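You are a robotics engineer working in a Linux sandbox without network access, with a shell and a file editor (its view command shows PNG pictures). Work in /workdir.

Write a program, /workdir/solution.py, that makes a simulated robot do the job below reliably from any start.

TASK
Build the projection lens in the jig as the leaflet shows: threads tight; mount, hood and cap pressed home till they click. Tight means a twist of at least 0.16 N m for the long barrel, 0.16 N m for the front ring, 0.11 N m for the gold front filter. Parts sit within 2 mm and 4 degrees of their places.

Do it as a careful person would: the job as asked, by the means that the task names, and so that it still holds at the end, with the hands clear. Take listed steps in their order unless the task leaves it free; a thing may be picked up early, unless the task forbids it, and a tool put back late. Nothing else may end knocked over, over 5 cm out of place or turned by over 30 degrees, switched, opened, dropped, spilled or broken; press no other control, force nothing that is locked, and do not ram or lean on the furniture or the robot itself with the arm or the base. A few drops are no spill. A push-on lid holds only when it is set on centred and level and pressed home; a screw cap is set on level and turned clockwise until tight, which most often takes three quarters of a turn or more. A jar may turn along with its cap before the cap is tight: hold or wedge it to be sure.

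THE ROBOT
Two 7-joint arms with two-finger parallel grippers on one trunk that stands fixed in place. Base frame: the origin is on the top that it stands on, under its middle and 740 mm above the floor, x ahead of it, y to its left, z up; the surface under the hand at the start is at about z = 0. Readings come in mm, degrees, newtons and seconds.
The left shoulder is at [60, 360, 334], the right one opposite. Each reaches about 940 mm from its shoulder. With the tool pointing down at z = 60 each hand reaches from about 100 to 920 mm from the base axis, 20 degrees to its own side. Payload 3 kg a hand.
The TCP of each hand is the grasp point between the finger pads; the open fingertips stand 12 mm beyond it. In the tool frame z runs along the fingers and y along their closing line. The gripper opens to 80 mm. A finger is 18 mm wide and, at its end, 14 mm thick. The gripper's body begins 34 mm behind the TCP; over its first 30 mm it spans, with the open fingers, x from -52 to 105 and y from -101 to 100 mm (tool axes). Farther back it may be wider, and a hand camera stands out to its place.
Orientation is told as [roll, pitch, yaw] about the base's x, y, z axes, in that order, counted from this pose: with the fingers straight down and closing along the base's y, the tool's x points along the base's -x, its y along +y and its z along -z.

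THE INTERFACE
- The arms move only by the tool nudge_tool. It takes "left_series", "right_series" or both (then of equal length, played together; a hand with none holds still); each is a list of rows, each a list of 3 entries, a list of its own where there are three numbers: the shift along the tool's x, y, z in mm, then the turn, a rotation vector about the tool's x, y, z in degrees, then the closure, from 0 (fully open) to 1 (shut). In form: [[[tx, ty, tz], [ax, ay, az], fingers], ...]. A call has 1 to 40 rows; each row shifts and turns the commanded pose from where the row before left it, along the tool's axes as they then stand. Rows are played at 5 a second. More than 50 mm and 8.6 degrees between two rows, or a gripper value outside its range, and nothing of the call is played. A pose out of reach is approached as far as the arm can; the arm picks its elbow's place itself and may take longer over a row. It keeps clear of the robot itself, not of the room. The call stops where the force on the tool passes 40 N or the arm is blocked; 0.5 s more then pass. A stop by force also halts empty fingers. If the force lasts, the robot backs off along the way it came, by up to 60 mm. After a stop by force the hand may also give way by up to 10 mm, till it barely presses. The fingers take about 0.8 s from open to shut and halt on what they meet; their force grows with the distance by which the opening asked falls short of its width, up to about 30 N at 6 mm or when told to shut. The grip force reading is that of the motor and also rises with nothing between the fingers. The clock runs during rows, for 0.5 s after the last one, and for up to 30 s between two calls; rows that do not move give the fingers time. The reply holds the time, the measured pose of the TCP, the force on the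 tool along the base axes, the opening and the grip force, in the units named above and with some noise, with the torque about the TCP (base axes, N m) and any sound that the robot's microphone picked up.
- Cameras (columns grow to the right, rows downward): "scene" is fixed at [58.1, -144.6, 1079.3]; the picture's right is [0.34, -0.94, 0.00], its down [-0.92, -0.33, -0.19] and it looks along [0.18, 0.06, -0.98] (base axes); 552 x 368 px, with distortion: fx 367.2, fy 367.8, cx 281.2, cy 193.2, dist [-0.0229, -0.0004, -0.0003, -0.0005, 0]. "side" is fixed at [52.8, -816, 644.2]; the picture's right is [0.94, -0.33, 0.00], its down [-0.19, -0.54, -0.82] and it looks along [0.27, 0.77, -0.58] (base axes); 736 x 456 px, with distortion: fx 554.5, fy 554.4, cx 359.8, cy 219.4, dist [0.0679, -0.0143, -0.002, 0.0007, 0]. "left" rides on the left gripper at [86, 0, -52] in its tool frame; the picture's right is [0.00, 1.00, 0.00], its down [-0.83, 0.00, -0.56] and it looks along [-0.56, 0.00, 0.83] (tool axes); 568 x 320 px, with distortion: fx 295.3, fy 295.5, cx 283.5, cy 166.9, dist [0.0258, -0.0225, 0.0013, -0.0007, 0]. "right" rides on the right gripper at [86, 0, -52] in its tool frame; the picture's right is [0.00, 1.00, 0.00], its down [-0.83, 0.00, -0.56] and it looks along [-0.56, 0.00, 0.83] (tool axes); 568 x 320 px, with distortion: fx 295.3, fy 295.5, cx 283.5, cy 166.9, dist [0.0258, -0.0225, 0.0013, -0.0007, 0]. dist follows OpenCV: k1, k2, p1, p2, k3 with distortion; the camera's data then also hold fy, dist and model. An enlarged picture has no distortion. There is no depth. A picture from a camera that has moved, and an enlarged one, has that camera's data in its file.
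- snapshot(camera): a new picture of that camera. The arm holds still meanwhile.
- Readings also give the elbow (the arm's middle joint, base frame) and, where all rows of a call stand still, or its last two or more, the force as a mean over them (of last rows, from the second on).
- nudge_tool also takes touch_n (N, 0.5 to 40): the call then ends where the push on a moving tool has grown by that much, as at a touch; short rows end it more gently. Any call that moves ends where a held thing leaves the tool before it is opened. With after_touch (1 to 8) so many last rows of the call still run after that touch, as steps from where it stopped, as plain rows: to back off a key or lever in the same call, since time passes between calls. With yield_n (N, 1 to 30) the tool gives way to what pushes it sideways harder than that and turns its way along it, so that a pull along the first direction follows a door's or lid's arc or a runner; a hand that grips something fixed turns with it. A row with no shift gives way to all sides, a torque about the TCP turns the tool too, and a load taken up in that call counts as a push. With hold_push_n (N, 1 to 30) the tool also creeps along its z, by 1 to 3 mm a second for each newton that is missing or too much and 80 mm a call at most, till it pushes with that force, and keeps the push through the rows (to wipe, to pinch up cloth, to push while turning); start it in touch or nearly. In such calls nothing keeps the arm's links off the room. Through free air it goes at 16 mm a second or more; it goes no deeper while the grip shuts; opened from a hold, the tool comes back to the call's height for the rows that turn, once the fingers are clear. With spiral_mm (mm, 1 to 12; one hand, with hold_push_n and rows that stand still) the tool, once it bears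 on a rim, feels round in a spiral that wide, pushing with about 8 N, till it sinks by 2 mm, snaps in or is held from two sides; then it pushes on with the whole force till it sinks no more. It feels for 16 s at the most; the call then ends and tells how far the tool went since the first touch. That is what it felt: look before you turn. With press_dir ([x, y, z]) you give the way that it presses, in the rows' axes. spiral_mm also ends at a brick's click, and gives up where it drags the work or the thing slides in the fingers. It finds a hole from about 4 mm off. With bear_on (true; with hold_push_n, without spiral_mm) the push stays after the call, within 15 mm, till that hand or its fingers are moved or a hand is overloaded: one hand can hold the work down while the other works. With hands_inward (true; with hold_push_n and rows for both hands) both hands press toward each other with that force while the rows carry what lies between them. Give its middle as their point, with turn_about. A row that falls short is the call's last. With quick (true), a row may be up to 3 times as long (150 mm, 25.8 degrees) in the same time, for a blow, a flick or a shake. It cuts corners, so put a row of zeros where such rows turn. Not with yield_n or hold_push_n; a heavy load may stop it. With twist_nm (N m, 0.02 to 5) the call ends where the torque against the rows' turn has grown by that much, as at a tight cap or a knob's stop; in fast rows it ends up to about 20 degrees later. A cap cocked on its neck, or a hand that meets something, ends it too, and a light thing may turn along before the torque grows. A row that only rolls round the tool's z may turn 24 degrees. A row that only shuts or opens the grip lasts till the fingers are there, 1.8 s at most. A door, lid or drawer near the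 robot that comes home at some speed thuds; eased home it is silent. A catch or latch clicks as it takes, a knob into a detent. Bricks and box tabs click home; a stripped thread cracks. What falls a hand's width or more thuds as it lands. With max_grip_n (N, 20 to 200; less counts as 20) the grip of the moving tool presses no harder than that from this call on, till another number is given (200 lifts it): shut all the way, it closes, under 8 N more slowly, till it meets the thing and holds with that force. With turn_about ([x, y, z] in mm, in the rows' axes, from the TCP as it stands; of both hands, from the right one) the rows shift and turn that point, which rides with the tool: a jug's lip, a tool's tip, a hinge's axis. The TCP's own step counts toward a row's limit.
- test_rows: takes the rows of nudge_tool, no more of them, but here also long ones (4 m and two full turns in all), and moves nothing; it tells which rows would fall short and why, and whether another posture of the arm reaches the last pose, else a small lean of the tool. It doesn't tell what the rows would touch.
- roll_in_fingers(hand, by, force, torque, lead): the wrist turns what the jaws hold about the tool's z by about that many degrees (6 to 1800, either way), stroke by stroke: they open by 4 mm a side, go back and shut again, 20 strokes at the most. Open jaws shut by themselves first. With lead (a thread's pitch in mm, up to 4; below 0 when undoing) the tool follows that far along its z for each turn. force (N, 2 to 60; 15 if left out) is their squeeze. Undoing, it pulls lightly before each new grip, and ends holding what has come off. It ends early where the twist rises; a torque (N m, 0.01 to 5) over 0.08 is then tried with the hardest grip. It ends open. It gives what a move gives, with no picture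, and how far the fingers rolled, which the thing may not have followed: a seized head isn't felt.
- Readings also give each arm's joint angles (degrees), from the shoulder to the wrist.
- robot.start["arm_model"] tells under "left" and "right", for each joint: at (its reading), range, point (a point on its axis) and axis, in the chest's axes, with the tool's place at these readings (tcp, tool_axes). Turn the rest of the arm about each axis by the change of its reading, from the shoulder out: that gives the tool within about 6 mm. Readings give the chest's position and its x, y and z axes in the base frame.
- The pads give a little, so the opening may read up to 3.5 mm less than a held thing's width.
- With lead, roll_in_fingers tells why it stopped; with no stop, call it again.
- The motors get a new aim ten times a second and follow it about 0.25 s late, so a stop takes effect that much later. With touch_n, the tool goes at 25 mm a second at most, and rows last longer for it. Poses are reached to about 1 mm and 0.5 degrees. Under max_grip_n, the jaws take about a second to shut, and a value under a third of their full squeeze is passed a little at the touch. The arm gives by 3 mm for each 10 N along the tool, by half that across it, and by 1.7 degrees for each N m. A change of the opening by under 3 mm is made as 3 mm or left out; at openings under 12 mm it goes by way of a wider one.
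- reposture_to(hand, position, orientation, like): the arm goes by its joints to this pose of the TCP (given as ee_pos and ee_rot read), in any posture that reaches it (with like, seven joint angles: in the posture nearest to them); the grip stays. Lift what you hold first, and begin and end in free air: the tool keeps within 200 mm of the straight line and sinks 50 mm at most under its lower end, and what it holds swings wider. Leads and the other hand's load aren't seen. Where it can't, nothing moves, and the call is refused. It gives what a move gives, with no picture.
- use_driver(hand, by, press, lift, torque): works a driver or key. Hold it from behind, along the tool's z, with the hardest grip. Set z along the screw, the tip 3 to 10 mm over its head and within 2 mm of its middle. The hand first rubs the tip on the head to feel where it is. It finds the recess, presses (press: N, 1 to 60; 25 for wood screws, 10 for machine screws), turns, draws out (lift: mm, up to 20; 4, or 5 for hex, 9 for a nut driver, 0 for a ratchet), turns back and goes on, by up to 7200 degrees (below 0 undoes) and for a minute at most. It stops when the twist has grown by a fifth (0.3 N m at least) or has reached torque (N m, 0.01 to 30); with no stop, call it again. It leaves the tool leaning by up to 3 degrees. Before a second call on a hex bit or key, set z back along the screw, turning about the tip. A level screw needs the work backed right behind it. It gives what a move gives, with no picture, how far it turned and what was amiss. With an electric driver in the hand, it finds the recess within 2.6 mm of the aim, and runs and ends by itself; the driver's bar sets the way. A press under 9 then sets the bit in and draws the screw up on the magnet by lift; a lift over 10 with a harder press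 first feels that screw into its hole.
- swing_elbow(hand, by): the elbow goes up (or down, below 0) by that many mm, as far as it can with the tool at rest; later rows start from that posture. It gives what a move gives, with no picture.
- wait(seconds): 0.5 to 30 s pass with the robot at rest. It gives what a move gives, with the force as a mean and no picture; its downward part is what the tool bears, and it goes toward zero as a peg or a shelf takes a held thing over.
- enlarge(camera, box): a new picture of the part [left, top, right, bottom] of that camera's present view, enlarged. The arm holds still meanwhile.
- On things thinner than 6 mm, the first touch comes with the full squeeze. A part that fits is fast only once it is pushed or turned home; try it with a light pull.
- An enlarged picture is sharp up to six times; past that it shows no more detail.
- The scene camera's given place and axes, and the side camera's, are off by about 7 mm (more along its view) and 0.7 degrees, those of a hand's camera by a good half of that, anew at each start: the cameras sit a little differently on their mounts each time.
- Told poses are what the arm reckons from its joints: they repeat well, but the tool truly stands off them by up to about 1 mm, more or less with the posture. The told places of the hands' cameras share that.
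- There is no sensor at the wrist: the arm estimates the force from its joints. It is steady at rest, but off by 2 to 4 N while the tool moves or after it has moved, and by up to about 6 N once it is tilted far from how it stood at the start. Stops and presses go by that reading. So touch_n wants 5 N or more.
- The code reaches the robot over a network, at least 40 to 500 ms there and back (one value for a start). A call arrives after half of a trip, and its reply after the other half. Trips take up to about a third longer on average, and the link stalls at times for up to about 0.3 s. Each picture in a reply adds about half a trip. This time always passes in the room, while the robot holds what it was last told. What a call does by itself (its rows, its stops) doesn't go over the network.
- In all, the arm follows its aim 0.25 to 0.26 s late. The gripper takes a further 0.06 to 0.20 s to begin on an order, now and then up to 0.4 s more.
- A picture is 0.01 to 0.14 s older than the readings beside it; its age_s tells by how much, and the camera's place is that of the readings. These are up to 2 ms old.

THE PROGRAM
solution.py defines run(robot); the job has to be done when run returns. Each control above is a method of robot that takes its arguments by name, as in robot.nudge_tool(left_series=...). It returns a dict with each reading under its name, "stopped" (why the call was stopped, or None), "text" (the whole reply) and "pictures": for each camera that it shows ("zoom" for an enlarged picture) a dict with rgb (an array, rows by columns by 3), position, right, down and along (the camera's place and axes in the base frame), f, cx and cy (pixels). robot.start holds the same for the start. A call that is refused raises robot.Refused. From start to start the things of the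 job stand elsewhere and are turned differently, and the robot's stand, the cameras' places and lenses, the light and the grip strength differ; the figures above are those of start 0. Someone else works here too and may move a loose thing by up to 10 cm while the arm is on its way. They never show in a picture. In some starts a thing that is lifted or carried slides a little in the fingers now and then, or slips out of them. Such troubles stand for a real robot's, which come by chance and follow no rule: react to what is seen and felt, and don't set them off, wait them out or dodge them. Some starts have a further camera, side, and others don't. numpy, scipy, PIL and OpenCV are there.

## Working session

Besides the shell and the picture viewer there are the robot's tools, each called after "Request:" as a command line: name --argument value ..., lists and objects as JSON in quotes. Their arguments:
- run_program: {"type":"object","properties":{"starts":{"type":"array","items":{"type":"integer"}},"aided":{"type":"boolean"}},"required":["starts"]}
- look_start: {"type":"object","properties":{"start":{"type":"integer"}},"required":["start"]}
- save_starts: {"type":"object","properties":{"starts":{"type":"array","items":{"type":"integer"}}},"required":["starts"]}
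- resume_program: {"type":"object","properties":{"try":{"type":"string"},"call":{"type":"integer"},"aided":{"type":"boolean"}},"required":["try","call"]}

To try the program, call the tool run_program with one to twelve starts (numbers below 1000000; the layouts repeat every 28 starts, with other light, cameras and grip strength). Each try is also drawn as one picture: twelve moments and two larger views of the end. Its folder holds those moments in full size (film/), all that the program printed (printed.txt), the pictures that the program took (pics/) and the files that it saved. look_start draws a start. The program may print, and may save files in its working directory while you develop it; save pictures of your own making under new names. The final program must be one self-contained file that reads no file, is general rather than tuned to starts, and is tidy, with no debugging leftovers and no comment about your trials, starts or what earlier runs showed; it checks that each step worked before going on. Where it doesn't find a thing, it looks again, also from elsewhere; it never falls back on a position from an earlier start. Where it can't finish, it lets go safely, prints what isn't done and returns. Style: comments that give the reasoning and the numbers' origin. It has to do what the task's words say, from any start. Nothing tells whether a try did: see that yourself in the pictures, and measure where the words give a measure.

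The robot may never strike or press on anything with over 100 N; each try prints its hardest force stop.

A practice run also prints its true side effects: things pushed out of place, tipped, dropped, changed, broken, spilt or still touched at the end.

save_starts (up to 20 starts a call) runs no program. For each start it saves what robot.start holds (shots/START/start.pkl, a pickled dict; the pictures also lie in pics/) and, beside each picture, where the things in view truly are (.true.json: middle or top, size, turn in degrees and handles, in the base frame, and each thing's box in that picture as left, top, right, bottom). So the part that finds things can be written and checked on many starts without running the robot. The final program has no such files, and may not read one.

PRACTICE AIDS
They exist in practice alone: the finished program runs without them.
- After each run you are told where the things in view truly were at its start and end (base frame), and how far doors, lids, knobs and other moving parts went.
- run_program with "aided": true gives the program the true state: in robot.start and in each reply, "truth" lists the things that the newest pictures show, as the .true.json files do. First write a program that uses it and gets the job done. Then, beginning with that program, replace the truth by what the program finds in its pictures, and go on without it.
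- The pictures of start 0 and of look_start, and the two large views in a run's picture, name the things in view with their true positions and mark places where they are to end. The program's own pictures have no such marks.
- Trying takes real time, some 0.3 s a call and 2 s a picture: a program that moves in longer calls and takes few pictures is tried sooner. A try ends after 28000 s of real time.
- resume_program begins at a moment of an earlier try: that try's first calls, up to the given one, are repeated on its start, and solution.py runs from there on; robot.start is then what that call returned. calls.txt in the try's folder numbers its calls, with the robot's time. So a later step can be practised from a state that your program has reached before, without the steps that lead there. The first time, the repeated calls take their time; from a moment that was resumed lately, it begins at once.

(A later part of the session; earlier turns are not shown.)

```bash
cd /workdir; cat dev/p2_motion.py
```

```text
class Trouble(Exception):
    """The job cannot go on."""


class Mishap(Trouble):
    """A part is not where or how it should be; a new look at the table and a new try may mend that."""


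# --------------------------------------------------------------------------- poses

# A pose is (x, y, z, yaw, lean). The lean is a turn about the fingers' closing line; a positive
# one raises the camera, and at 34 degrees the camera looks straight down.
FINGERS_DOWN = np.diag([-1.0, 1.0, -1.0])
CAMERA_AT = np.array([86.4, 0.0, -52.5])                                    # in the tool's frame, as the robot tells it
CAMERA_AXES = Rotation.from_euler("zy", (90, -34.2), degrees=True).as_matrix()  # the picture's right, its down and the view
SHOULDER_HEIGHT = 334.0
WRIST_BACK, WRIST_IN = 207.0, 88.0      # the wrist bends so far behind the TCP, and so far toward the shoulder
PARK = (500.0, 480.0, 350.0)    # where the left hand waits, clear of the work; the right one mirrors y
TIP = 12.0                      # the fingertips stand this far beyond the TCP
TOUCH = 5.0                     # the least force that stands out from the reading's own error, though not always
BUMP = 10.0                     # a force that this error does not reach


def unit(degrees):
    return np.array([math.cos(math.radians(degrees)), math.sin(math.radians(degrees))])


def bearing(v):
    return math.degrees(math.atan2(v[1], v[0]))


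def wrap(degrees, period=360.0):
    return (degrees + period / 2) % period - period / 2


def about_z(degrees):
    """The matrix of a turn about z, or one for each of many turns."""
    c, s = np.cos(np.radians(degrees)), np.sin(np.radians(degrees))
    return np.stack([c, -s, 0 * c, s, c, 0 * c, 0 * c, 0 * c, 0 * c + 1], -1).reshape(np.shape(degrees) + (3, 3))


def tool_axes(pose):
    angles = np.asarray(pose)[..., [4, 3]]
    return Rotation.from_euler("yz", angles, degrees=True).as_matrix() @ FINGERS_DOWN


def shifted(pose, by):
    out = np.array(pose, float)
    out[:len(by)] += by
    return out


def backed(pose, mm):
    """The pose drawn back along the fingers."""
    return shifted(pose, -mm * tool_axes(pose)[:, 2])


def raised(pose, z):
    return np.r_[pose[:2], z, pose[3:]]


def cramped(pose):
    """Whether the hand is so near the trunk and the shoulders that it may not be free to rise or to swing."""
    return bool(math.hypot(pose[0] - 60, max(0, abs(pose[1]) - 360)) < 240)


def between(a, b, mm, degrees):
    """Poses from a (left out) to b, at most so far apart."""
    n = max(1, math.ceil(np.linalg.norm(b[:3] - a[:3]) / mm), math.ceil(np.linalg.norm(b[3:] - a[3:]) / degrees))
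    return [a + (b - a) * (i + 1) / n for i in range(n)]


def densified(poses, mm, degrees):
    return [p for a, b in zip(poses, poses[1:]) for p in between(a, b, mm, degrees)]


# --------------------------------------------------------------------------- the room

def box_points(xs, ys, zs, step):
    """Points on the faces of a box."""
    axes = [np.linspace(lo, hi, max(2, math.ceil(abs(hi - lo) / step) + 1)) for lo, hi in (xs, ys, zs)]
    grid = np.stack(np.meshgrid(*axes, indexing="ij"), -1).reshape(-1, 3)
    return grid[((grid == [xs[0], ys[0], zs[0]]) | (grid == [xs[1], ys[1], zs[1]])).any(1)]


# The palm and the camera fill the span that the robot's description gives for the gripper's body.
PALM = np.vstack([box_points((-45, 45), (-101, 101), (-34, -44), 18), box_points((-52, 52), (-101, 101), (-45, -105), 30),
                  box_points((45, 106), (-24, 24), (-34, -80), 22)])


def finger_points(opening):
    """A finger is 18 mm wide and 14 mm thick at its end; it thickens toward the palm."""
    one = np.vstack([box_points((-9, 9), (0, 14), (TIP, -10), 9), box_points((-11, 11), (0, 26), (-16, -34), 13)])
    one[:, 1] += opening / 2
    return np.vstack([one, one * [1, -1, 1]])


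def solid_distance(across, up):
    """Distance to a solid, given the distances outside its outline and above its top."""
    return np.hypot(np.maximum(across, 0), np.maximum(up, 0)) + np.minimum(np.maximum(across, up), 0)


class Room:
    """What the arms must keep clear of. The robot itself only keeps clear of its own body."""

    def __init__(self):
        self.table = None           # two corners
        self.leaflet = None         # x, y, z and yaw of the middle of its foot
        self.jig = None             # x, y, z and yaw
        self.tower = 0.0            # top of what stands in the jig
        self.things = []

    def at_turn(self, part):
        """The room as it will be when that part is due: the lens has grown and the earlier parts are gone."""
        names = [step.name for step in STEPS]
        turn = len(names) - 1 - names[::-1].index(part.name)
        room = copy.copy(self)
        room.tower = max((step.seat + step.height for step in STEPS[:turn]), default=0.0)
        room.things = [thing for thing in self.things if thing.part is None or thing.part.name in names[turn:]]
        return room

    def distance(self, points, without=None):
        """Distance from each point to the nearest thing that stands on the table."""
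        xy, z = points[..., :2], points[..., 2]
        d = self.table[1, 0] + WALL_GAP - xy[..., 0]
        local = (xy - self.leaflet[:2]) @ about_z(self.leaflet[3])[:2, :2]
        face = np.maximum(z * math.cos(LEAFLET_SLOPE) - local[..., 0] * math.sin(LEAFLET_SLOPE), z - LEAFLET_TOP)
        d = np.minimum(d, solid_distance(abs(local[..., 1]) - LEAFLET_WIDTH / 2 - 5, face))
        local = abs((xy - self.jig[:2]) @ about_z(self.jig[3])[:2, :2])
        d = np.minimum(d, solid_distance((local - JIG_PLATE).max(-1), z - PLATE_TOP))
        d = np.minimum(d, solid_distance(local.max(-1) - FRAME_OUTER, z - FRAME_TOP))
        d = np.minimum(d, solid_distance(np.linalg.norm(xy - self.jig[:2], axis=-1) - TOWER_RADIUS, z - self.tower))
        for thing in self.things:
            if thing is not without:
                d = np.minimum(d, solid_distance(thing.outside(xy), z - thing.top))
        return d

    def clearance(self, arm, poses, opening, load=None, without=None):
        """Least room around the hand, the wrist and the load (points in the tool's frame) over these poses."""
        def distance(points):
            # The other hand waits at its side, where the robot's own check leaves it no margin.
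            across = np.linalg.norm(points[..., :2] - [PARK[0], -PARK[1] * arm.side], axis=-1) - 115
            return np.minimum(self.distance(points, without), solid_distance(across, PARK[2] - TIP - points[..., 2]))
        poses = np.atleast_2d(poses)
        axes = tool_axes(poses)
        local = np.vstack([PALM, finger_points(opening)] + ([] if load is None else [load]))
        points = poses[:, None, :3] + local @ axes.transpose(0, 2, 1)
        room = distance(points).min()
        # The wrist, as balls.
        along = axes[:, :, 2]
        inward = np.r_[arm.base, SHOULDER_HEIGHT] - poses[:, :3]
        inward -= along * (inward * along).sum(1, keepdims=True)
        inward /= np.linalg.norm(inward, axis=1, keepdims=True)
        side = np.cross(along, inward)
        balls = np.stack([poses[:, :3] - back * along + off * inward + out * side for back, off, out in
                          [(135, 0, 0), (WRIST_BACK, 0, 0)] + [(WRIST_BACK, WRIST_IN, out) for out in (-60, 0, 60)]], 1)
        room = min(room, distance(balls).min() - 58, balls[..., 2].min() - 58)
        # Low grasps bring the palm within a few mm of the table on purpose; only contact counts there.
        return -1.0 if points[:, :len(PALM), 2].min() < 1.0 else room


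# --------------------------------------------------------------------------- one arm

class Listener:
    """Passes calls on to the robot and counts the sounds in its replies: a catch snaps as it takes and pops as it springs."""

    def __init__(self, robot):
        self.robot, self.start = robot, robot.start
        self.snaps = self.pops = 0

    def __getattr__(self, name):
        def call(**arguments):
            try:
                reply = getattr(self.robot, name)(**arguments)
            except self.robot.Refused as refusal:
                raise Mishap(f"the robot refused a call: {refusal}") from refusal
            self.snaps += str(reply.get("heard")).count("snap")
            self.pops += str(reply.get("heard")).count("pop")
            return reply
        return call


class Arm:
    """Keeps track of the commanded pose and turns poses into rows."""

    def __init__(self, robot, name):
        self.robot, self.name = robot, name
        self.side = 1 if name == "left" else -1
        self.base = np.array(robot.start["arm_model"][name]["point"][0][:2]) + robot.start["chest position"][:2]
        self.opening = 80.0
        self.lens = np.zeros(6)     # how the camera truly sits on its mount; see Picture
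        self.jig = None             # the jig's pose as this arm reckons it; the two differ by about 1 mm
        self.aim, self.aim_axes = np.zeros(5), FINGERS_DOWN
        self.trail = []             # the poses by which it came in from open space
        self.note(robot.start, lost=True)

    def note(self, reply, lost=False):
        """Take in a reply. After a stop or a push the commanded pose is only known to be near the measured one."""
        self.reply = reply
        self.at = np.array(reply[self.name + "_ee_pos"], float)
        self.axes = Rotation.from_euler("xyz", reply[self.name + "_ee_rot"], degrees=True).as_matrix() @ FINGERS_DOWN
        self.force = np.array(reply[self.name + "_ft_force"], float)
        self.width, self.joints = reply[self.name + "_grip_width"], reply[self.name + "_joint angles"]
        if lost:
            # The last joint tells how far the yaw is wound.
            self.aim[3] = bearing(self.at[:2] - self.base) + self.side * self.joints[6]
            self.follow(1.0)
            self.readings = 0
        return reply

    def follow(self, share):
        """Move the belief about the commanded pose by that share toward the measured pose."""
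        turn = Rotation.from_matrix(self.axes @ self.aim_axes.T).as_rotvec()
        self.aim_axes = axes = Rotation.from_rotvec(share * turn).as_matrix() @ self.aim_axes
        yaw = self.aim[3] + wrap(bearing(axes[:, 1]) - 90 - self.aim[3])
        lean = math.degrees(math.atan2(axes[2, 0], -axes[2, 2]))
        self.aim = np.r_[self.aim[:3] + share * (self.at - self.aim[:3]), yaw, lean]

    def rows(self, poses):
        at, axes, rows = self.aim[:3], self.aim_axes, []
        for pose in poses:
            new = tool_axes(pose)
            turn = Rotation.from_matrix(axes.T @ new).as_rotvec(degrees=True)
            rows.append([(axes.T @ (pose[:3] - at)).tolist(), turn.tolist(), 1 - self.opening / 80])
            at, axes = pose[:3], new
        return rows

    def play(self, poses, **options):
        """One row for each pose. Tells whether all were played to their end."""
        for i in range(0, len(poses), 40):
            part = poses[i:i + 40]
            reply = self.robot.nudge_tool(**{self.name + "_series": self.rows(part)}, **options)
            self.aim, self.aim_axes = np.array(part[-1], float), tool_axes(part[-1])
            cut = bool(reply["stopped"]) or "out of reach" in reply["text"]
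            self.note(reply, lost=cut)
            if cut:
                return False
        return True

    def line(self, *poses, step=30.0):
        """Straight moves through free air, step mm a row. Rows are relative and a push leaves the commanded pose
        up to 10 mm beyond the measured one, so each such move also serves to find out where the command stands."""
        poses = densified([self.aim, *poses], step, 7.0)
        done = self.play(poses + poses[-1:])        # one more row lets the arm settle
        if not done:
            poses = poses[:np.argmin([np.linalg.norm(pose - self.aim) for pose in poses])]
        for pose in poses:
            self.trail = self.trail * cramped(pose) + [pose]
        if done:
            self.readings = 1 if np.linalg.norm(self.at - self.aim[:3]) > 1.5 else self.readings + 1
            self.follow(1 / min(self.readings, 3))
        return done

    def feel(self, pose, step, force):
        """Go toward the pose, step mm a row; tells whether something was touched on the way."""
        return not self.play(between(self.aim, pose, step, 3.0), touch_n=force)

    def grip(self, opening):
        self.opening = float(np.clip(opening, 0, 80))
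        self.play([self.aim] * 2)

    def roll(self, degrees, force, torque):
        """Turn what lies between the fingers clockwise down a thread. Tells how far, and whether it met that torque."""
        reply = self.robot.roll_in_fingers(hand=self.name, by=degrees, force=force, torque=torque, lead=PITCH)
        self.note(reply, lost=True)
        self.opening = self.width
        return reply.get("fingers rolled", 0), "twist" in (reply["stopped"] or "")

    def falls_short(self, poses):
        """Which of these poses the hand would miss on its way through them, for a joint's end or the robot's body."""
        text = self.robot.test_rows(**{self.name + "_series": self.rows(poses)})["text"]
        if "every row is in reach" in text:
            return []
        listed = re.search(r"fall short: row (\d+(?:, \d+)*)", text)
        return [int(row) - 1 for row in listed[1].split(",")] if listed else [0]

    def yaw_near(self, xy, yaw):
        """The same yaw, wound to the middle of the last joint's range, and how far off that middle it is.
        The joint runs 164 degrees either way from a yaw 45 degrees inward of the arm's own bearing."""
        middle = bearing(np.asarray(xy) - self.base) - 45 * self.side
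        return middle + wrap(yaw - middle), abs(wrap(yaw - middle))

    def overbend(self, poses):
        """How far, at worst, leaning fingers point outward past the line of the forearm. The wrist gets there by
        turning over, and may not find its way back. The lengths of the links are from the robot's arm model."""
        poses = np.atleast_2d(poses)
        along = tool_axes(poses)[:, :, 2]
        out = poses[:, :2] - WRIST_BACK * along[:, :2] - self.base
        radius = np.linalg.norm(out, axis=1)
        pitch = np.arctan2((along[:, :2] * out).sum(1) / radius, -along[:, 2])
        ahead = radius - WRIST_IN * np.cos(pitch)
        under = SHOULDER_HEIGHT - poses[:, 2] + WRIST_BACK * along[:, 2] + WRIST_IN * np.sin(pitch)
        span = np.hypot(ahead, under)
        steep = np.arctan2(under, ahead) + np.arccos(np.clip((393 ** 2 + span ** 2 - 326 ** 2) / (2 * 393 * span), -1, 1))
        return np.max(np.degrees(steep + pitch) - 78, where=abs(poses[:, 4]) > 5, initial=0)

    def reposture(self):
        """Go by the joints into a posture like the one at the start, high up and well inside the arm's reach."""
        outward = bearing(self.aim[:2] - self.base)
        middle = outward - 45 * self.side
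        yaw = wrap(middle + np.clip(wrap(self.aim[3] - middle), -130, 130))
        with contextlib.suppress(Mishap):           # it may find a way from the next pose
            reply = self.robot.reposture_to(hand=self.name, position=[*(self.base + 420 * unit(outward)).tolist(), PARK[2]],
                                            orientation=[0, 0, float(yaw)],
                                            like=list(self.robot.start[self.name + "_joint angles"]))
            self.note(reply, lost=True)
            self.trail = []

    def unwind(self):
        """If the wrist has turned over all the same, turn it back while the hand rises."""
        if abs(self.joints[4]) > 100 and self.joints[5] < 20:
            self.line(raised(self.aim, max(self.aim[2], 120)))
            self.reposture()

    def twisted(self):
        """Whether the upper arm has rolled right round. The shoulder's errors then count the other way,
        and the hand stands up to 3 mm off from where it was calibrated."""
        return abs(self.joints[2]) > 100

    def swing(self, a, b):
        """Poses from a to b on an arc around the arm's base, which a straight line might cut."""
        def polar(p):
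            return np.r_[np.linalg.norm(p[:2] - self.base), bearing(p[:2] - self.base), p[2:]]
        n = max(1, math.ceil(np.linalg.norm(b[:2] - a[:2]) / 120), math.ceil(abs(b[3] - a[3]) / 90))
        steps = [polar(a) + (polar(b) - polar(a)) * (i + 1) / n for i in range(n)]
        return [np.r_[self.base + s[0] * unit(s[1]), s[2:]] for s in steps]

    def ways(self, goal):
        """Ways to the goal, the plainest first. The last ones begin by backing out the way that the hand came."""
        yield from self.ways_between(self.aim, goal)
        back = [pose for pose in self.trail[-2::-1] if pose[2] > min(self.aim[2], 80)]
        if back:
            yield from (back + way for way in self.ways_between(back[-1], goal))

    def ways_between(self, a, b):
        """Higher and higher ways: turning all along, turning halfway, or with the fingers straight down meanwhile."""
        def roomy(p, z):
            # The elbow folds up fully when the hand is within about 300 mm of the base.
            out = p[:2] - self.base
            return np.r_[self.base + out * max(1, 340 / np.linalg.norm(out)), z, p[3:]]
        # The lowest of these heights is above every loose part, even one that has been moved.
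        for z_a, z_b in dict.fromkeys((max(a[2], z), max(b[2], z)) for z in (85, 110, 160, 220, 290, 360)):
            up, over = roomy(a, z_a), roomy(b, z_b)
            yield [up] + self.swing(up, over) + [b]
            if abs(a[3] - b[3]) + abs(a[4] - b[4]) > 20:
                hub = (up + over) / 2
                hub[0] = max(hub[0], 340)
                before, after = np.r_[hub[:3], a[3:]], np.r_[hub[:3], b[3:]]
                yield [up] + self.swing(up, before) + self.swing(before, after) + self.swing(after, over) + [b]
            if abs(a[4]) + abs(b[4]) > 5:
                before, after = np.r_[up[:4], 0], np.r_[over[:4], 0]
                yield [up, before] + self.swing(before, after) + [over, b]
```

```bash
cd /workdir; sed -n 1,380p dev/p5_job.py
```

```text
# --------------------------------------------------------------------------- the job

# x, y and lean of the left hand's views from z = 330. Mirrored, they cover the table as far as the hands reach.
VIEWS = ((540, 330, 20), (420, 400, 36), (300, 140, 40), (470, 40, 25))
MORE_VIEWS = ((600, 250, 15), (540, 500, 22), (300, 520, 42), (300, 60, 45))
# Distance from the TCP, yaw inward from the arm's bearing, and lean of the views that calibrate a camera on the jig.
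JIG_VIEWS = ((150, -45, 0), (62, -90, 0), (62, 0, 0), (120, 0, 25), (62, 90, 0), (120, 110, 25), (150, 135, 0), (62, 180, 0))
GAP = 16.0                                      # the open jaws are so much wider than the part
HAND_ROOM = 170.0                               # a leaning palm and camera come down within this distance of a grasp
TIGHT = 0.24                                    # half as much again as asked; at about 0.3 the mount's catch lets go
STRAY_MISFIT = 0.62                             # a part that is truly there has less; see fit_stray
SAG = 0.3                                       # pressing down, the arm yields outward by this share of what it yields upward
LEANS = (0, 25, 35, 45, 52, -12, -24)           # beyond these the palm or the camera meets the table
STAND_UP_LEAN = 45.0                            # half of the quarter turn, so that the palm clears the table at both ends


class Hold:
    """A part in a hand."""

    def __init__(self, arm, thing):
        self.arm, self.part, self.origin = arm, thing.part, (thing, arm.aim)
        self.yaw, self.lean, self.width = thing.pose[3] - arm.aim[3], round(arm.aim[4]), arm.width
        self.foot = (thing.pose[:3] - arm.at) @ arm.axes * [1, 0, 1]        # closing has centred it between the fingers
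        if isinstance(thing, Stray):
            thing = Stray(thing.part, np.r_[thing.pose[:3], arm.aim[3], thing.tilts(arm.aim[3])[0]])
        self.points = (thing.hull() - thing.pose[:3]) @ arm.axes + self.foot
        if isinstance(thing, Stray):
            self.turn_up(thing.pose[4])

    def pose(self, foot, yaw):
        """The hand's pose that puts the part's foot there."""
        pose = np.r_[foot, yaw, self.lean]
        return shifted(pose, -tool_axes(pose) @ self.foot)

    def turn_up(self, tilt):
        """From now on, poses hold a stray part as near upright as the table lets the hand lean."""
        def lowest(points, lean):
            return (points @ tool_axes([0, 0, 0, 0, lean])[2]).min()
        hand = np.vstack([PALM, finger_points(self.width)])
        leans = [lean for lean in range(-38, 53, 2) if lowest(hand, lean) > lowest(self.points, lean) + 2]
        self.lean = min(leans or [self.lean], key=lambda lean: landing(self.part, tilt + lean - self.lean))
        axes = tool_axes([0, 0, 0, 0, self.lean])
        self.foot = np.r_[(axes @ self.foot)[:2], lowest(self.points, self.lean)] @ axes

    def stand_up(self):
        """From now on, poses hold the barrel upright on its flange."""
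        flange = [-BARREL.height / 2, 0, LYING_BARREL.grip + BARREL.height / 2 * math.sin(math.radians(BARREL_DIP))]
        self.foot = self.foot + flange @ tool_axes([0, 0, 0, 0, self.lean])
        self.part, self.lean = BARREL, self.lean - 90 - BARREL_DIP


def fingers_drop(lean):
    """How far the fingers' lowest edge lies under the TCP."""
    return TIP * math.cos(math.radians(lean)) + 9 * abs(math.sin(math.radians(lean)))


def grasps(thing, arm):
    """Grasps on a thing, each with the cost of the extra handling that it brings. Close to an arm's base a hand
    has to lean; the part is then moved to a free place and taken anew from straight above."""
    part, found = thing.part, []
    if part is LYING_BARREL:
        for turn, lean in itertools.product((0, 180), (0, 25, STAND_UP_LEAN, 52, -20)):
            yaw = thing.pose[3] + turn
            # A leaning palm has to hang over the barrel's end. At the wide end the pads have to be well on the flange.
            place = thing.pose[:2] + (30 if (turn == 0) == (lean > 0) else 37) * np.sign(lean) * unit(yaw)
            cost = 0 if (turn, lean) == (0, STAND_UP_LEAN) else 60 + abs(lean)
            found.append((cost, np.r_[place, thing.pose[2] + part.grip, yaw, lean]))
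    elif isinstance(thing, Stray):
        for turn, lean, beyond in itertools.product(range(0, 360, 15), LEANS + (-33,), (0, 2.5, 5, 7.5)):
            yaw = thing.pose[3] + turn
            (tilt, across), (rim, out, width) = thing.tilts(yaw), thing.end([0, 0, 0, yaw, lean])
            pose = np.r_[rim + beyond * out, yaw, lean]
            plate = part is MOUNT and width != part.width
            if abs(across) < 25 and pose[2] > fingers_drop(lean) + 1.5 and not (plate and turn % 90):
                ending = min(landing(part, tilt + new - lean) for new in range(-28, 53, 4))
                found.append((ending + abs(across) + 2 * beyond + 0.1 * abs(lean), pose))
    else:
        for yaw, lean in itertools.product(range(0, 360, 15), LEANS):
            height = thing.pose[2] + part.grip - TIP + fingers_drop(lean)
            found.append((60 * (lean != 0) + abs(lean), np.r_[thing.pose[:2], height, yaw, lean]))
    for cost, pose in found:
        pose[3], wound = arm.yaw_near(pose[:2], pose[3])
        wrist = np.linalg.norm(backed(pose, WRIST_BACK)[:2] - arm.base)
        other_shoulder = np.linalg.norm(pose[:2] - arm.base * [1, -1])
        if 255 < wrist < 810 and other_shoulder > 155:      # beyond these limits the robot finds no grasp in reach
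            cost += 2 * arm.overbend(pose)
            yield cost + 0.06 * wound + 0.2 * max(0, 290 - wrist, wrist - 700) + 0.3 * max(0, 330 - other_shoulder), pose


def look_back(part):
    """How far the hand stands back from a grasp for the camera to see the whole part."""
    return 75.0 if part is LYING_BARREL else part.height - part.grip + 40


def room_for(room, arm, thing, grasp):
    """Least room around the open hand as it goes from that look to the grasp."""
    poses = [backed(grasp, mm) for mm in np.linspace(0, look_back(thing.part), 4)]
    return room.clearance(arm, poses, min(80, thing.width(grasp) + GAP), without=thing)


class Job:
    def __init__(self, robot):
        self.robot = Listener(robot)
        self.arms = [Arm(self.robot, name) for name in ("left", "right")]
        self.room = Room()
        self.working = None         # the arm that is not parked
        self.hold = None
        self.placed = []            # the parts in the jig
        self.done = 0               # how many of them are fastened and checked
        self.slipped = None         # where a part last left the hand unasked
        self.bumps = 0              # how often a move through what seemed free air was stopped by force
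        self.missed = []            # each arm and grasp that it did not get down to
        self.doubted = None         # a thing that turned out not to be what the last survey took it for
        self.drift = np.zeros(2)    # how far the top of the lens stands off the jig's middle
        self.tries = 0              # failed tries at the part that is due

    # ----------------------------------------------------------------------- moving

    def route(self, arm, goal, then=()):
        """A clear way to the goal, from which the arm also reaches the poses that follow; or None."""
        def room(poses):
            return self.room.clearance(arm, poses, arm.width, self.hold and self.hold.points)
        arm.unwind()
        need, overbend = min(10.0, room([arm.aim, goal]) - 1), arm.overbend([arm.aim, goal]) + 8
        for way in arm.ways(goal):
            poses = densified([arm.aim, *way], 15, 10)
            if arm.overbend(poses) < overbend and room(poses) > need:
                short = arm.falls_short([*way, *then])
                if not short:
                    return way
                if short[0] >= len(way) - 1:        # it is the goal itself, so no other way will do
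                    break
        return None

    def move(self, arm, *poses, step=40.0):
        arrived = arm.line(*poses, step=step)
        self.check_hold()
        if not arrived:
            self.bumps += bool(arm.reply["stopped"])
            kind = Mishap if self.bumps < 3 else Trouble    # by then the room is not as it is taken to be
            raise kind(f"the {arm.name} arm was stopped: {arm.reply['stopped'] or 'out of reach'}")

    def travel(self, arm, goal):
        way = self.route(arm, goal)
        if way is None:
            raise Mishap(f"there is no clear way for the {arm.name} arm")
        self.move(arm, *way)

    def park(self, arm):
        goal = np.array([PARK[0], PARK[1] * arm.side, PARK[2], 0, 0])
        way = self.room.jig is not None and self.route(arm, goal)
        self.move(arm, *(way or [raised(arm.aim, max(arm.aim[2], 340)), goal]))
        if arm.twisted():
            arm.reposture()
            self.move(arm, goal)

    def use(self, arm):
        """One arm works at a time; the other waits high at its own side."""
        if self.working not in (None, arm):
            self.park(self.working)
        self.working = arm
        if arm.twisted():
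            self.park(arm)

    # ----------------------------------------------------------------------- looking

    def screens(self):
        """The lens, as a solid that hides what lies behind it."""
        if not self.placed:
            return []
        radius = max(part.radius for part in self.placed) + 2
        return [np.vstack([circle(radius, z, 16)[0] + self.room.jig[:3] for z in (FRAME_TOP, self.room.tower)])]

    def overviews(self, views):
        """Takes each hand through these views, and yields the arm and its picture at each."""
        for arm in sorted(self.arms, key=lambda arm: arm is not self.working):
            self.use(arm)
            self.park(arm)
            for x, y, lean in views:
                self.move(arm, np.array([x, y * arm.side, 330.0, 0, lean]))
                yield arm, photo(arm, screens=self.screens())

    def views_of(self, place, half):
        """Pictures of half mm round a place, from as many sides as a hand gets to."""
        pictures = []
        arms = sorted(self.arms, key=lambda arm: abs(math.dist(arm.base, place[:2]) - 480))     # the middle of an arm's reach
        for lean, arm in itertools.product((0, 30), arms):
            self.use(arm)
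            arm.opening = 80.0
            for turn in (-75, 15, 105, 185):
                on_it = np.r_[place, bearing(place[:2] - arm.base) - arm.side * turn, lean]
                poses = (backed(on_it, 1.6 * half + more) for more in range(0, 150, 25))
                pose = next((pose for pose in poses if self.room.clearance(arm, pose, 80) > 15), None)
                way = pose is not None and self.route(arm, pose)
                if way and arm.line(*way, step=40):
                    pictures.append(photo(arm, place, half, self.screens()))
            if len(pictures) > 2:
                break
        return pictures

    def set_up(self):
        """Find the table, the leaflet and the jig, and calibrate both cameras on the jig."""
        for arm in self.arms:
            self.park(arm)
        pictures = []
        for views in (VIEWS, MORE_VIEWS):
            pictures += [picture for _, picture in self.overviews(views)]
            self.room.table, self.room.leaflet, self.room.jig = furniture(pictures)
            if self.room.jig is not None:
                break
        else:
            raise Trouble("the jig is not to be seen")
        for arm in reversed(self.arms):
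            self.use(arm)
            self.calibrate(arm)
        self.room.jig = np.mean([arm.jig for arm in self.arms], 0)

    def calibrate(self, arm):
        middle, pictures = self.room.jig[:3] + [0, 0, FRAME_TOP], []
        for extra in np.array([0, -25]) + 9 * self.tries:
            for distance, turn, lean in JIG_VIEWS:
                pose = backed(np.r_[middle, bearing(middle[:2] - arm.base) - arm.side * (turn + extra), lean], distance)
                way = self.room.clearance(arm, pose, arm.width) > 10 and self.route(arm, pose)
                if way:
                    self.move(arm, *way)
                    pictures.append(photo(arm, middle, 60))
            lens, jig, error = calibrate(pictures, self.room.jig)
            if error < 0.3:
                arm.lens, arm.jig = lens, jig
                return
        raise Mishap(f"the {arm.name} camera's views of the jig do not agree")

    def survey(self):
        """Find the parts that are still loose."""
        wanted, guesses, places = STEPS[len(self.placed):], [], []
        bare = copy.copy(self.room)
        bare.things = []
        # Once the whole table has been seen, a part in poor light is better guessed at than given up.
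        for views, worst in ((VIEWS, 1.0), (MORE_VIEWS, 1.4)):
            for arm, picture in self.overviews(views):
                for xy, half in blobs(picture):
                    # The robot's own mast stands at the origin.
                    if half < 42 and np.linalg.norm(xy) > 60 and bare.distance(np.r_[xy, 0]) > 0:
                        guesses += guesses_at(photo(arm, np.r_[xy, 15], 58), xy, half, wanted)
                        places.append(xy)
            things = identify(guesses, places, wanted, worst, self.doubted)
            if sum(thing.part is not None for thing in things) == len(wanted):
                break
        self.room.things, self.doubted = things, None

    def inspect(self, arm, part, foot):
        """Whether the part stands in the lens with its foot at that height. The camera looks down at about 50 degrees,
        so a part that stands too high seems nearly as far off the axis. A glint may hide a rim from one side."""
        place, top = arm.jig[:3] + [0, 0, foot], max(self.room.tower, foot + part.height)
        for turn in (0, 60):
            self.move(arm, raised(arm.aim, arm.jig[2] + top + 40))
            if turn:
                self.move(arm, shifted(arm.aim, [0, 0, 0, turn]))
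            picture = photo(arm, place + [0, 0, part.height], 1.5 * part.radius)
            if part.joint == "slide":
                off, seen = np.zeros(2), shows_near_side(picture, part, place)
            else:
                pose, score = fit(picture, part, np.r_[place, arm.jig[3]], 8, 6)
                off = pose[:2] - arm.jig[:2]
                seen = score > 0.45 and np.linalg.norm(off) < 2.8
            if seen:
                # Only loose cells can stand off the axis. The picture is about as sure as the place where one was let go.
                self.room.tower, self.drift = top, 0.6 * off * (part.joint == "stack")
                return True
        return False

    # ----------------------------------------------------------------------- taking and setting down

    def check_hold(self):
        if self.hold and abs(self.hold.arm.width - self.hold.width) > 2.5:
            part, self.slipped, self.hold = self.hold.part, self.hold.arm.at[:2], None
            raise Mishap(f"the {part.name} is no longer in the hand")

    def approach(self, thing):
        """Go to where the camera sees the thing from the best grasp that an arm can get to. Gives both, or None."""
        options = []
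        for arm in self.arms:
            for cost, grasp in grasps(thing, arm):
                room = room_for(self.room, arm, thing, grasp)
                if room > 2:
                    # Each new try comes from another side, in case a glint or a neighbour spoilt the last.
                    other_side = 6 * math.cos(math.radians(grasp[3] + 100 * self.tries)) * (self.tries > 0)
                    cost += 80 * sum(other is arm and pose[4] == grasp[4] and math.dist(pose[:3], grasp[:3]) < 4
                                     for other, pose in self.missed)
                    options.append((cost + 3 * max(0, 14 - room) + 3 * (arm is not self.working) + other_side, arm, grasp))
        tried = collections.Counter()
        for _, arm, grasp in sorted(options, key=lambda option: option[0]):
            tried[arm, grasp[4]] += 1
            if tried[arm, grasp[4]] > 16:       # the rest with this hand and this lean will fare alike
                continue
            self.use(arm)
            arm.opening = min(80, thing.width(grasp) + GAP)
            way = self.route(arm, backed(grasp, look_back(thing.part)), [grasp])
            # Close by the robot's own body, a pose that passed the test may still be missed by a few mm.
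            if way and arm.line(*way, step=40):
                return arm, grasp
        return None

    def look_again(self, arm, thing, grasp):
        """The grasp as a look at the thing from close by corrects it."""
        part, before = thing.part, np.r_[thing.pose[:2], arm.jig[2], thing.pose[3]]
        picture = photo(arm, before[:3] + [0, 0, part.grip], 60 if part is LYING_BARREL else 1.7 * part.radius)
        pose, score = fit(picture, part, before, 10, 8)
        if score < 0.4:
            raise Mishap(f"the {part.name} is not where it was seen")
        if likeliest(picture, STEPS[len(self.placed):], part, pose).name != part.name:
            self.doubted = thing
            raise Mishap(f"what was taken for the {part.name} looks like another part from close by")
        turn = pose[3] - before[3] if part is LYING_BARREL else 0
        grasp = np.r_[pose[:3] + about_z(turn) @ (grasp[:3] - thing.pose[:3]), grasp[3] + turn, grasp[4]]
        thing.pose = pose
        return grasp

    def take(self, thing):
        """Grip the thing and lift it. Neighbours that hem it in are moved away first: the nearest and tallest that can be."""
        xy = thing.pose[:2]
        for _ in range(6):
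            if self.take_if_free(thing):
                return
            near = [other for other in self.room.things
                    if other.part and other is not thing and math.dist(other.pose[:2], xy) < HAND_ROOM]
            if not any(map(self.take_if_free, sorted(near, key=lambda other: other.outside(xy) - other.top))):
                break
            self.set_down([xy])
        raise Mishap(f"neither hand can get at the {thing.part.name}")

    def take_if_free(self, thing):
        """Grip the thing and lift it, if a hand can get at it; tells whether one could."""
        found = self.approach(thing)
        if found is None:
            return False
        (arm, grasp), part, stray = found, thing.part, isinstance(thing, Stray)
        if not stray:                           # that one has just been seen from all sides
            grasp = self.look_again(arm, thing, grasp)
        self.move(arm, backed(grasp, look_back(part) - 12))
        if arm.feel(grasp, 2.5, BUMP) or np.linalg.norm(arm.at - grasp[:3]) > 3:
            self.missed.append((arm, grasp))
            arm.follow(1.0)
            self.move(arm, backed(arm.aim, 40))
            raise Mishap(f"the hand did not get down to the {part.name}")
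        arm.grip(0)
        if abs(arm.width - thing.width(grasp)) > (3 if stray else 1.5):
            width, self.doubted = arm.width, thing
            self.let_go(arm, part, thing.width(grasp))
            raise Mishap(f"the jaws closed to {width} mm, which is not the {part.name}")
        self.room.things.remove(thing)
        self.hold = Hold(arm, thing)
        self.move(arm, shifted(arm.aim, [0, 0, 30]), step=15)
        return True

    def let_go(self, arm, part, width):
        self.hold = None
        arm.grip(width + GAP)
        self.move(arm, backed(arm.aim, look_back(part)), step=20)

    def free_places(self, shun):
        """Places for the held part, nearest first, from which it can be taken from above; with the hand's pose for each.
        shun: places that it is to leave a hand's room around."""
        hold, arm = self.hold, self.hold.arm
        rooms = self.room, self.room.at_turn(hold.part)
        low, high = self.room.table + [[100, 100], [-100, -100]]
        places = np.stack(np.meshgrid(np.arange(low[0], high[0], 25), np.arange(low[1], high[1], 25)), -1).reshape(-1, 2)
        for xy in sorted(places, key=lambda xy: np.linalg.norm(xy - arm.at[:2])):
            if (cramped(xy) or not 330 < np.linalg.norm(xy - arm.base) < 620 or self.room.distance(np.r_[xy, 0]) < 60
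                    or any(math.dist(xy, place) < HAND_ROOM for place in shun)):
                continue
            for turn in (0, 45, -45, 90, -90, 135, 180):
                pose = hold.pose(np.r_[xy, arm.jig[2]], bearing(xy - arm.base) - arm.side * turn)
                if arm.overbend(pose) > 0:
                    continue
                thing = Thing(hold.part, np.r_[xy, arm.jig[2], pose[3] + hold.yaw])
                poses = [backed(pose, look_back(hold.part)), shifted(pose, [0, 0, 25]), pose]
                if (self.room.clearance(arm, poses, 80, hold.points) > 12
```

```bash
cd /workdir; sed -n 380,720p dev/p5_job.py
```

```text
                if (self.room.clearance(arm, poses, 80, hold.points) > 12
                        and any(all(room_for(room, arm, thing, grasp) > 12 for room in rooms)
                                for cost, grasp in grasps(thing, arm) if cost < 12)):
                    yield thing, pose

    def set_down(self, shun=()):
        """Put the held part in a free place, or failing that back where it was taken from. Gives it as a thing."""
        arm = self.hold.arm
        some = itertools.islice(self.free_places(shun), 0, 120, 3)      # every third, since neighbours fare alike
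        for thing, pose in itertools.chain(some, [self.hold.origin]):
            way = self.route(arm, shifted(pose, [0, 0, 25]), [pose, backed(pose, look_back(thing.part) + 5)])
            if way:
                self.move(arm, *way)
                if not arm.feel(shifted(pose, [0, 0, 7]), 2.0, BUMP):
                    arm.feel(shifted(pose, [0, 0, -3]), 1.0, TOUCH)
                self.check_hold()
                self.room.things.append(thing)
                self.let_go(arm, thing.part, self.hold.width)
                return thing
        raise Trouble(f"there is no way to set the {self.hold.part.name} down")

    def make_room(self):
        """A part between the jig and the leaflet gets walled in as the lens grows, so it is moved out in time."""
        for thing in [thing for thing in self.room.things if thing.part]:
            later = self.room.at_turn(thing.part)
            options = [(arm, thing, grasp) for arm in self.arms for _, grasp in grasps(thing, arm)]
            if not any(room_for(later, *option) > 7 for option in options):
                now, then = (max([0] + [room_for(room, *option) for option in options]) for room in (self.room, later))
                if now > then + 3 and self.take_if_free(thing):
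                    self.set_down()

    def loose(self, part):
        return [thing for thing in self.room.things if thing.part and thing.part.name == part.name]

    def missing(self, part):
        return len(self.loose(part)) < sum(step.name == part.name for step in STEPS[len(self.placed):])

    def fetch(self, part):
        """Ends with the part upright in a hand that points straight down."""
        for _ in range(5):
            if not self.loose(part):
                raise Mishap(f"the {part.name} is not to be seen")
            self.take(min(self.loose(part), key=lambda thing: np.linalg.norm(thing.pose[:2] - self.working.at[:2])))
            hold = self.hold
            if hold.part is not LYING_BARREL and hold.lean == 0:
                return
            if hold.part is LYING_BARREL and hold.lean == STAND_UP_LEAN and abs(wrap(hold.yaw)) < 10:
                hold.stand_up()
            self.set_down()
        raise Mishap(f"the {part.name} could not be taken from above")

    # ----------------------------------------------------------------------- picking up what has fallen

    def strays(self, part, xy, reach, without=None):
        """The ways in which the part may lie within reach of that place and clear of the other parts, the best first."""
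        place, reach = np.r_[xy, FRAME_TOP], reach + part.height / 2
        known = [thing for thing in self.room.things if thing.part and thing is not without]
        pictures = self.views_of(place, reach + part.radius)
        if len(pictures) < 2:
            return []
        return find_strays(pictures, part, place, reach, lambda xy: any(thing.outside(xy) < -8 for thing in known))

    def hiding_places(self, part):
        """Where a part may lie that the survey did not find: in a patch that fits no part, on the jig, or where it fell."""
        yield from [thing.pose[:2] for thing in self.room.things if thing.part is None]
        for middle in [self.room.jig[:2]] + [self.slipped] * (self.slipped is not None):
            places = []
            for stray in self.strays(part, middle, 85):
                if len(places) < 3 and all(math.dist(stray.pose[:2], xy) > 20 for xy in places):
                    places.append(stray.pose[:2])
            yield from places

    def put_right(self, found, thing=None):
        """Carry the best of these strays to a free place and turn it up, a quarter turn at a time, till it stands there.
        thing: what it has been taken for so far."""
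        for _ in range(5):
            if not found or found[0].misfit > STRAY_MISFIT:
                return
            stray = found[0]
            self.room.things = [other for other in self.room.things
                                if other is not thing and (other.part or stray.outside(other.pose[:2]) > 10)]
            if stray.stands():
                self.room.things.append(Thing(stray.part, np.r_[stray.pose[:2], 0, stray.pose[3]]))
                return
            self.room.things.append(stray)
            self.take(stray)
            thing = self.set_down()
            found = self.strays(stray.part, thing.pose[:2], 30, thing)      # it may topple that far

    def recover(self, part):
        """See to it that the part stands upright on the table. The survey misses one that lies on the jig or on
        its side, and takes one on its head for an upright one."""
        for thing in self.loose(part) * (part is not BARREL):
            self.put_right(self.strays(part, thing.pose[:2], 10, thing), thing)
        if self.missing(part):
            found = []
            for xy in self.hiding_places(part):
                found = sorted(found + self.strays(part, xy, 15), key=lambda stray: stray.misfit)
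                if found and found[0].misfit < STRAY_MISFIT - 0.15:
                    break
            self.put_right(found)

    # ----------------------------------------------------------------------- putting on

    def lower(self, part):
        """Lower the held part into its place. It is twisted to and fro on the way: sliding friction then leaves
        it free to find its way in. The last stroke is clockwise, so that it never works against a thread."""
        hold, arm = self.hold, self.hold.arm
        axis, rest, top = arm.jig[:2], arm.jig[2] + part.seat + part.travel, arm.jig[2] + max(self.room.tower, FRAME_TOP)
        if part.joint == "screw":
            # A thread pulls its part to the middle. A hand that still held it would lever the mount out of its catch.
            lowest = min(rest + 2, (rest + top) / 2)
        else:
            # The palm must stay above the barrel, so the narrow rings are let go on it and slide the rest of the way.
            lowest = max(rest - 3, top - 28 - part.grip)
        yaw, swing, stroke = bearing(axis - arm.base) - 45 * arm.side - 48, 96, 12
        if part is MOUNT:
            yaw, swing, stroke = yaw + wrap(arm.jig[3] - hold.yaw - yaw, 90) - 1.5, 3, 1

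        def descent(off, start):
            # The cells have about 0.7 mm of play in each other. Each is drawn to the axis as it sinks in, or that would add up.
            shares = [(z, np.interp(z, [rest, max(rest + 1, min(start, top))], [0, 1])) for z in np.arange(lowest, start + 0.5)]
            return [hold.pose(np.r_[axis + share * off, z], yaw + swing * abs(wrap(i, 2 * stroke)) / stroke)
                    for i, (z, share) in enumerate(shares)][::-1]

        off, start, reached = self.drift, top + 4, math.inf
        # The jaws centre a part along their closing line, so it is mostly off across that.
        others = [self.drift + mm * unit(yaw + angle)
                  for mm, angle in ((3.4, 0), (-3.4, 0), (1.8, 90), (-1.8, 90), (1.8, 0), (-1.8, 0))]
        self.travel(arm, shifted(descent(off, start)[0], [0, 0, 14]))
        while True:
            poses = descent(off, start)
            self.move(arm, poses[0], step=8)
            touched = not arm.play(poses[1:], touch_n=TOUCH)
            self.check_hold()
            foot = arm.at + arm.axes @ hold.foot
            if not touched or foot[2] < max(rest + 1.5, lowest + 1):
                return
            if foot[2] < reached - 0.3:         # a chamfer has steered the hand toward the hole; go on from there
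                off, start, reached = foot[:2] - axis, foot[2], foot[2]
            elif others:
                self.move(arm, shifted(arm.aim, [0, 0, 3]))
                off, start = others.pop(), foot[2] + 3
            else:
                self.move(arm, hold.pose(np.r_[foot[:2], top + 18], arm.aim[3]), step=5)
                raise Mishap(f"the {part.name} catches {foot[2] - rest:.1f} mm above its place")

    def feel_for(self, hold, grasp):
        """Feel for a part that does not look seated, where it was let go; tells whether it may stay there.
        A loose one is taken back off. A thread or a catch might bring the lens along, and it is most likely
        the lens that leans, on a sprung catch; so such a part is left to be fastened."""
        arm, part = hold.arm, hold.part
        self.move(arm, shifted(grasp, [0, 0, 25]))
        there = not arm.feel(shifted(grasp, [0, 0, 1]), 2.0, BUMP)
        if there:
            arm.grip(0)
            there = abs(arm.width - part.width) < 1.5
        stays = there and part.travel > 0 and part is not MOUNT
        if there and not stays:
            self.hold = hold
        else:
            arm.grip(part.width + GAP)
        if stays:
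            self.room.tower = part.seat + part.travel + part.height
        self.move(arm, raised(arm.aim, arm.jig[2] + max(self.room.tower, FRAME_TOP) + part.grip + 25), step=8)
        return stays

    def hover(self, part):
        """The working arm, brought above the lens if it is elsewhere, with its jaws open for the part."""
        arm = self.working
        if math.dist(arm.at[:2], arm.jig[:2]) > 5:
            arm.opening = part.width + GAP
            self.travel(arm, np.r_[arm.jig[:2], self.room.tower + part.height + 40, arm.yaw_near(arm.jig[:2], 0)[0], 0])
        return arm

    def put_on(self, part):
        # What slips out above the lens may fall into its place.
        if self.missing(part) and self.inspect(self.hover(part), part, part.seat + part.travel):
            return
        if self.tries or self.missing(part):
            self.recover(part)
        self.fetch(part)
        self.lower(part)
        hold, self.hold = self.hold, None
        arm, grasp = hold.arm, hold.arm.aim
        arm.grip(part.width + GAP)
        if not (self.inspect(arm, part, part.seat + part.travel) or self.feel_for(hold, grasp)):
            raise Mishap(f"the {part.name} is not seated")

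    # ----------------------------------------------------------------------- fastening

    def over_lens(self, arm, z):
        return np.r_[arm.jig[:2], arm.jig[2] + z, arm.aim[3], 0]

    def screw(self, arm, part):
        """Turn the part with a light grip until it has twice in a row refused to follow a firm twist."""
        rolled = firm = 0
        for _ in range(16):
            self.move(arm, self.over_lens(arm, part.seat + part.grip + 2), step=15)
            turned, met = arm.roll(720, 6, TIGHT)
            arm.grip(part.width + GAP)
            rolled += turned
            firm = firm + 1 if met and turned < 30 else 0
            if firm == 2:
                return
            if rolled > 360 * (part.travel / PITCH + 4):
                break
        raise Trouble(f"the {part.name} does not come tight")

    def press(self, arm, start, idle, limit, upright=None):
        """Press down from that pose, step by step, till a catch clicks or is passed (they are 1.3 mm deep) or the force
        is at the limit. Tells where the hand got to. A sideways push of 3 N on top of the lens springs the mount's
        catch, so the arm's sag is made up for, and a hand that grips the lens is steered to where that stands upright."""
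        snaps, inward = self.robot.snaps, -unit(bearing(start[:2] - arm.base))
        steer, touched = np.zeros(2), None
        for z in start[2] - np.arange(0, 18, 1.2):
            sag = 0.0 if touched is None else SAG * (arm.at[2] - z)
            if not arm.play([raised(shifted(start, steer + sag * inward), z)]) or self.robot.snaps > snaps:
                break
            if arm.force[2] - idle > limit or (touched is not None and touched - arm.at[2] > 1.1):
                break
            if touched is None and arm.force[2] - idle > 2.5:
                touched = arm.at[2]
            if upright is not None:
                steer += 0.6 * (upright - arm.at)[:2]
        reached = arm.at
        arm.play([raised(start, reached[2])] * 2)
        return reached

    def push_home(self, arm, part, lift):
        """Grip the part where it stands and press it home; tells whether a catch clicked. One that has sprung only
        takes again once it has been lifted by 3 mm. The mount's pocket is 5 mm deep."""
        self.move(arm, self.over_lens(arm, part.seat + 1 + part.grip), step=15)
        arm.grip(0)
        snaps, start, upright, idle = self.robot.snaps, arm.aim, arm.at, arm.force[2]
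        for lift in (lift, True, True):
            for rise in range(2, 8 * lift):
                arm.play([shifted(start, [0, 0, rise])])
                if arm.at[2] - upright[2] > 3:
                    break
            # The pads slip at about 28 N.
            reached = self.press(arm, shifted(start, [0, 0, 1.3 if lift else -1.2]), idle, 24, upright)
            if self.robot.snaps > snaps:
                break
            # Pressed flat on its seat, the lens has drawn the hand to where it truly stands upright.
            start, upright = shifted(start, reached - upright), reached
        arm.grip(part.width + GAP)
        return self.robot.snaps > snaps

    def thumb(self, arm, part):
        """Press on the part's rim with both fingertips, which bear more force than a grip does."""
        top = part.seat + 1.5 + part.height + TIP
        self.move(arm, self.over_lens(arm, top + 8))
        arm.grip(2 * part.rims[0][0] - 16)
        self.move(arm, self.over_lens(arm, top + 1.5), step=5)
        self.press(arm, arm.aim, arm.force[2], 33)      # one step short of the 40 N that stop a call
        self.move(arm, self.over_lens(arm, top + 8))
        arm.grip(part.width + GAP)

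    def latched(self):
        """Whether every catch in the lens has been heard to click and not to spring since."""
        return self.robot.snaps - self.robot.pops >= sum(part.joint == "click" for part in self.placed)

    def latch(self, arm, top):
        """Press every catch home. A twist or a sideways load on the tall lens easily springs that of the mount."""
        # The cap's catch may be too weak to lift the lens by.
        for attempt, handle in enumerate([top, HOOD if top is CAP else top] * 4):
            if self.latched():
                return
            if not self.push_home(arm, handle, attempt > 0 or top.joint != "click"):
                self.thumb(arm, top)
        if not self.latched():
            raise Trouble("a catch does not click")

    def fasten(self, part):
        # Loose cells and rings are no handle to lift the mount by, but the barrel stands out above its rings.
        if part.joint == "stack" or (part.joint == "slide" and self.latched()):
            return
        top = BARREL_END if part.joint == "slide" else part
        arm = self.hover(top)
        if part.joint == "screw":
            self.screw(arm, part)
        self.latch(arm, top)
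        self.room.tower = top.seat + top.height
        if not self.inspect(arm, part, part.seat):
            raise Mishap(f"the {part.name} does not look home")

    # ----------------------------------------------------------------------- the whole

    def build(self):
        surveyed = False
        for part in STEPS:
            for self.tries in range(8):
                try:
                    if any(arm.jig is None for arm in self.arms):
                        self.set_up()
                    if self.hold:
                        self.set_down()
                    if not surveyed:
                        self.survey()
                        surveyed = True
                    if len(self.placed) == self.done:
                        if self.tries < 3:      # it must not use up the tries of the part that is due
                            self.make_room()
                        self.put_on(part)
                        self.placed.append(part)
                    self.fasten(part)
                    break
                except Mishap as mishap:
                    print(f"{mishap}; looking again")
                    surveyed = False
            else:
                raise Trouble(f"the {part.name} could not be put on")
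            self.done += 1

    def withdraw(self):
        if self.hold:
            with contextlib.suppress(Trouble):
                self.set_down()
        if self.hold:                           # then it is lowered onto whatever lies under it
            arm = self.hold.arm
            arm.feel(raised(arm.aim, TIP), 2.0, BUMP)
            self.let_go(arm, self.hold.part, self.hold.width)
        if self.working:
            self.park(self.working)


def run(robot):
    job = Job(robot)
    for stage in (job.build, job.withdraw):
        try:
            stage()
        except Exception as trouble:        # whatever went wrong, the hands still let go and withdraw
            print(f"Stopped: {trouble}.")
    left = [part.name for part in STEPS[job.done:]]
    print("Not done: " + ", ".join(left) + "." if left else "The lens is built.")
```

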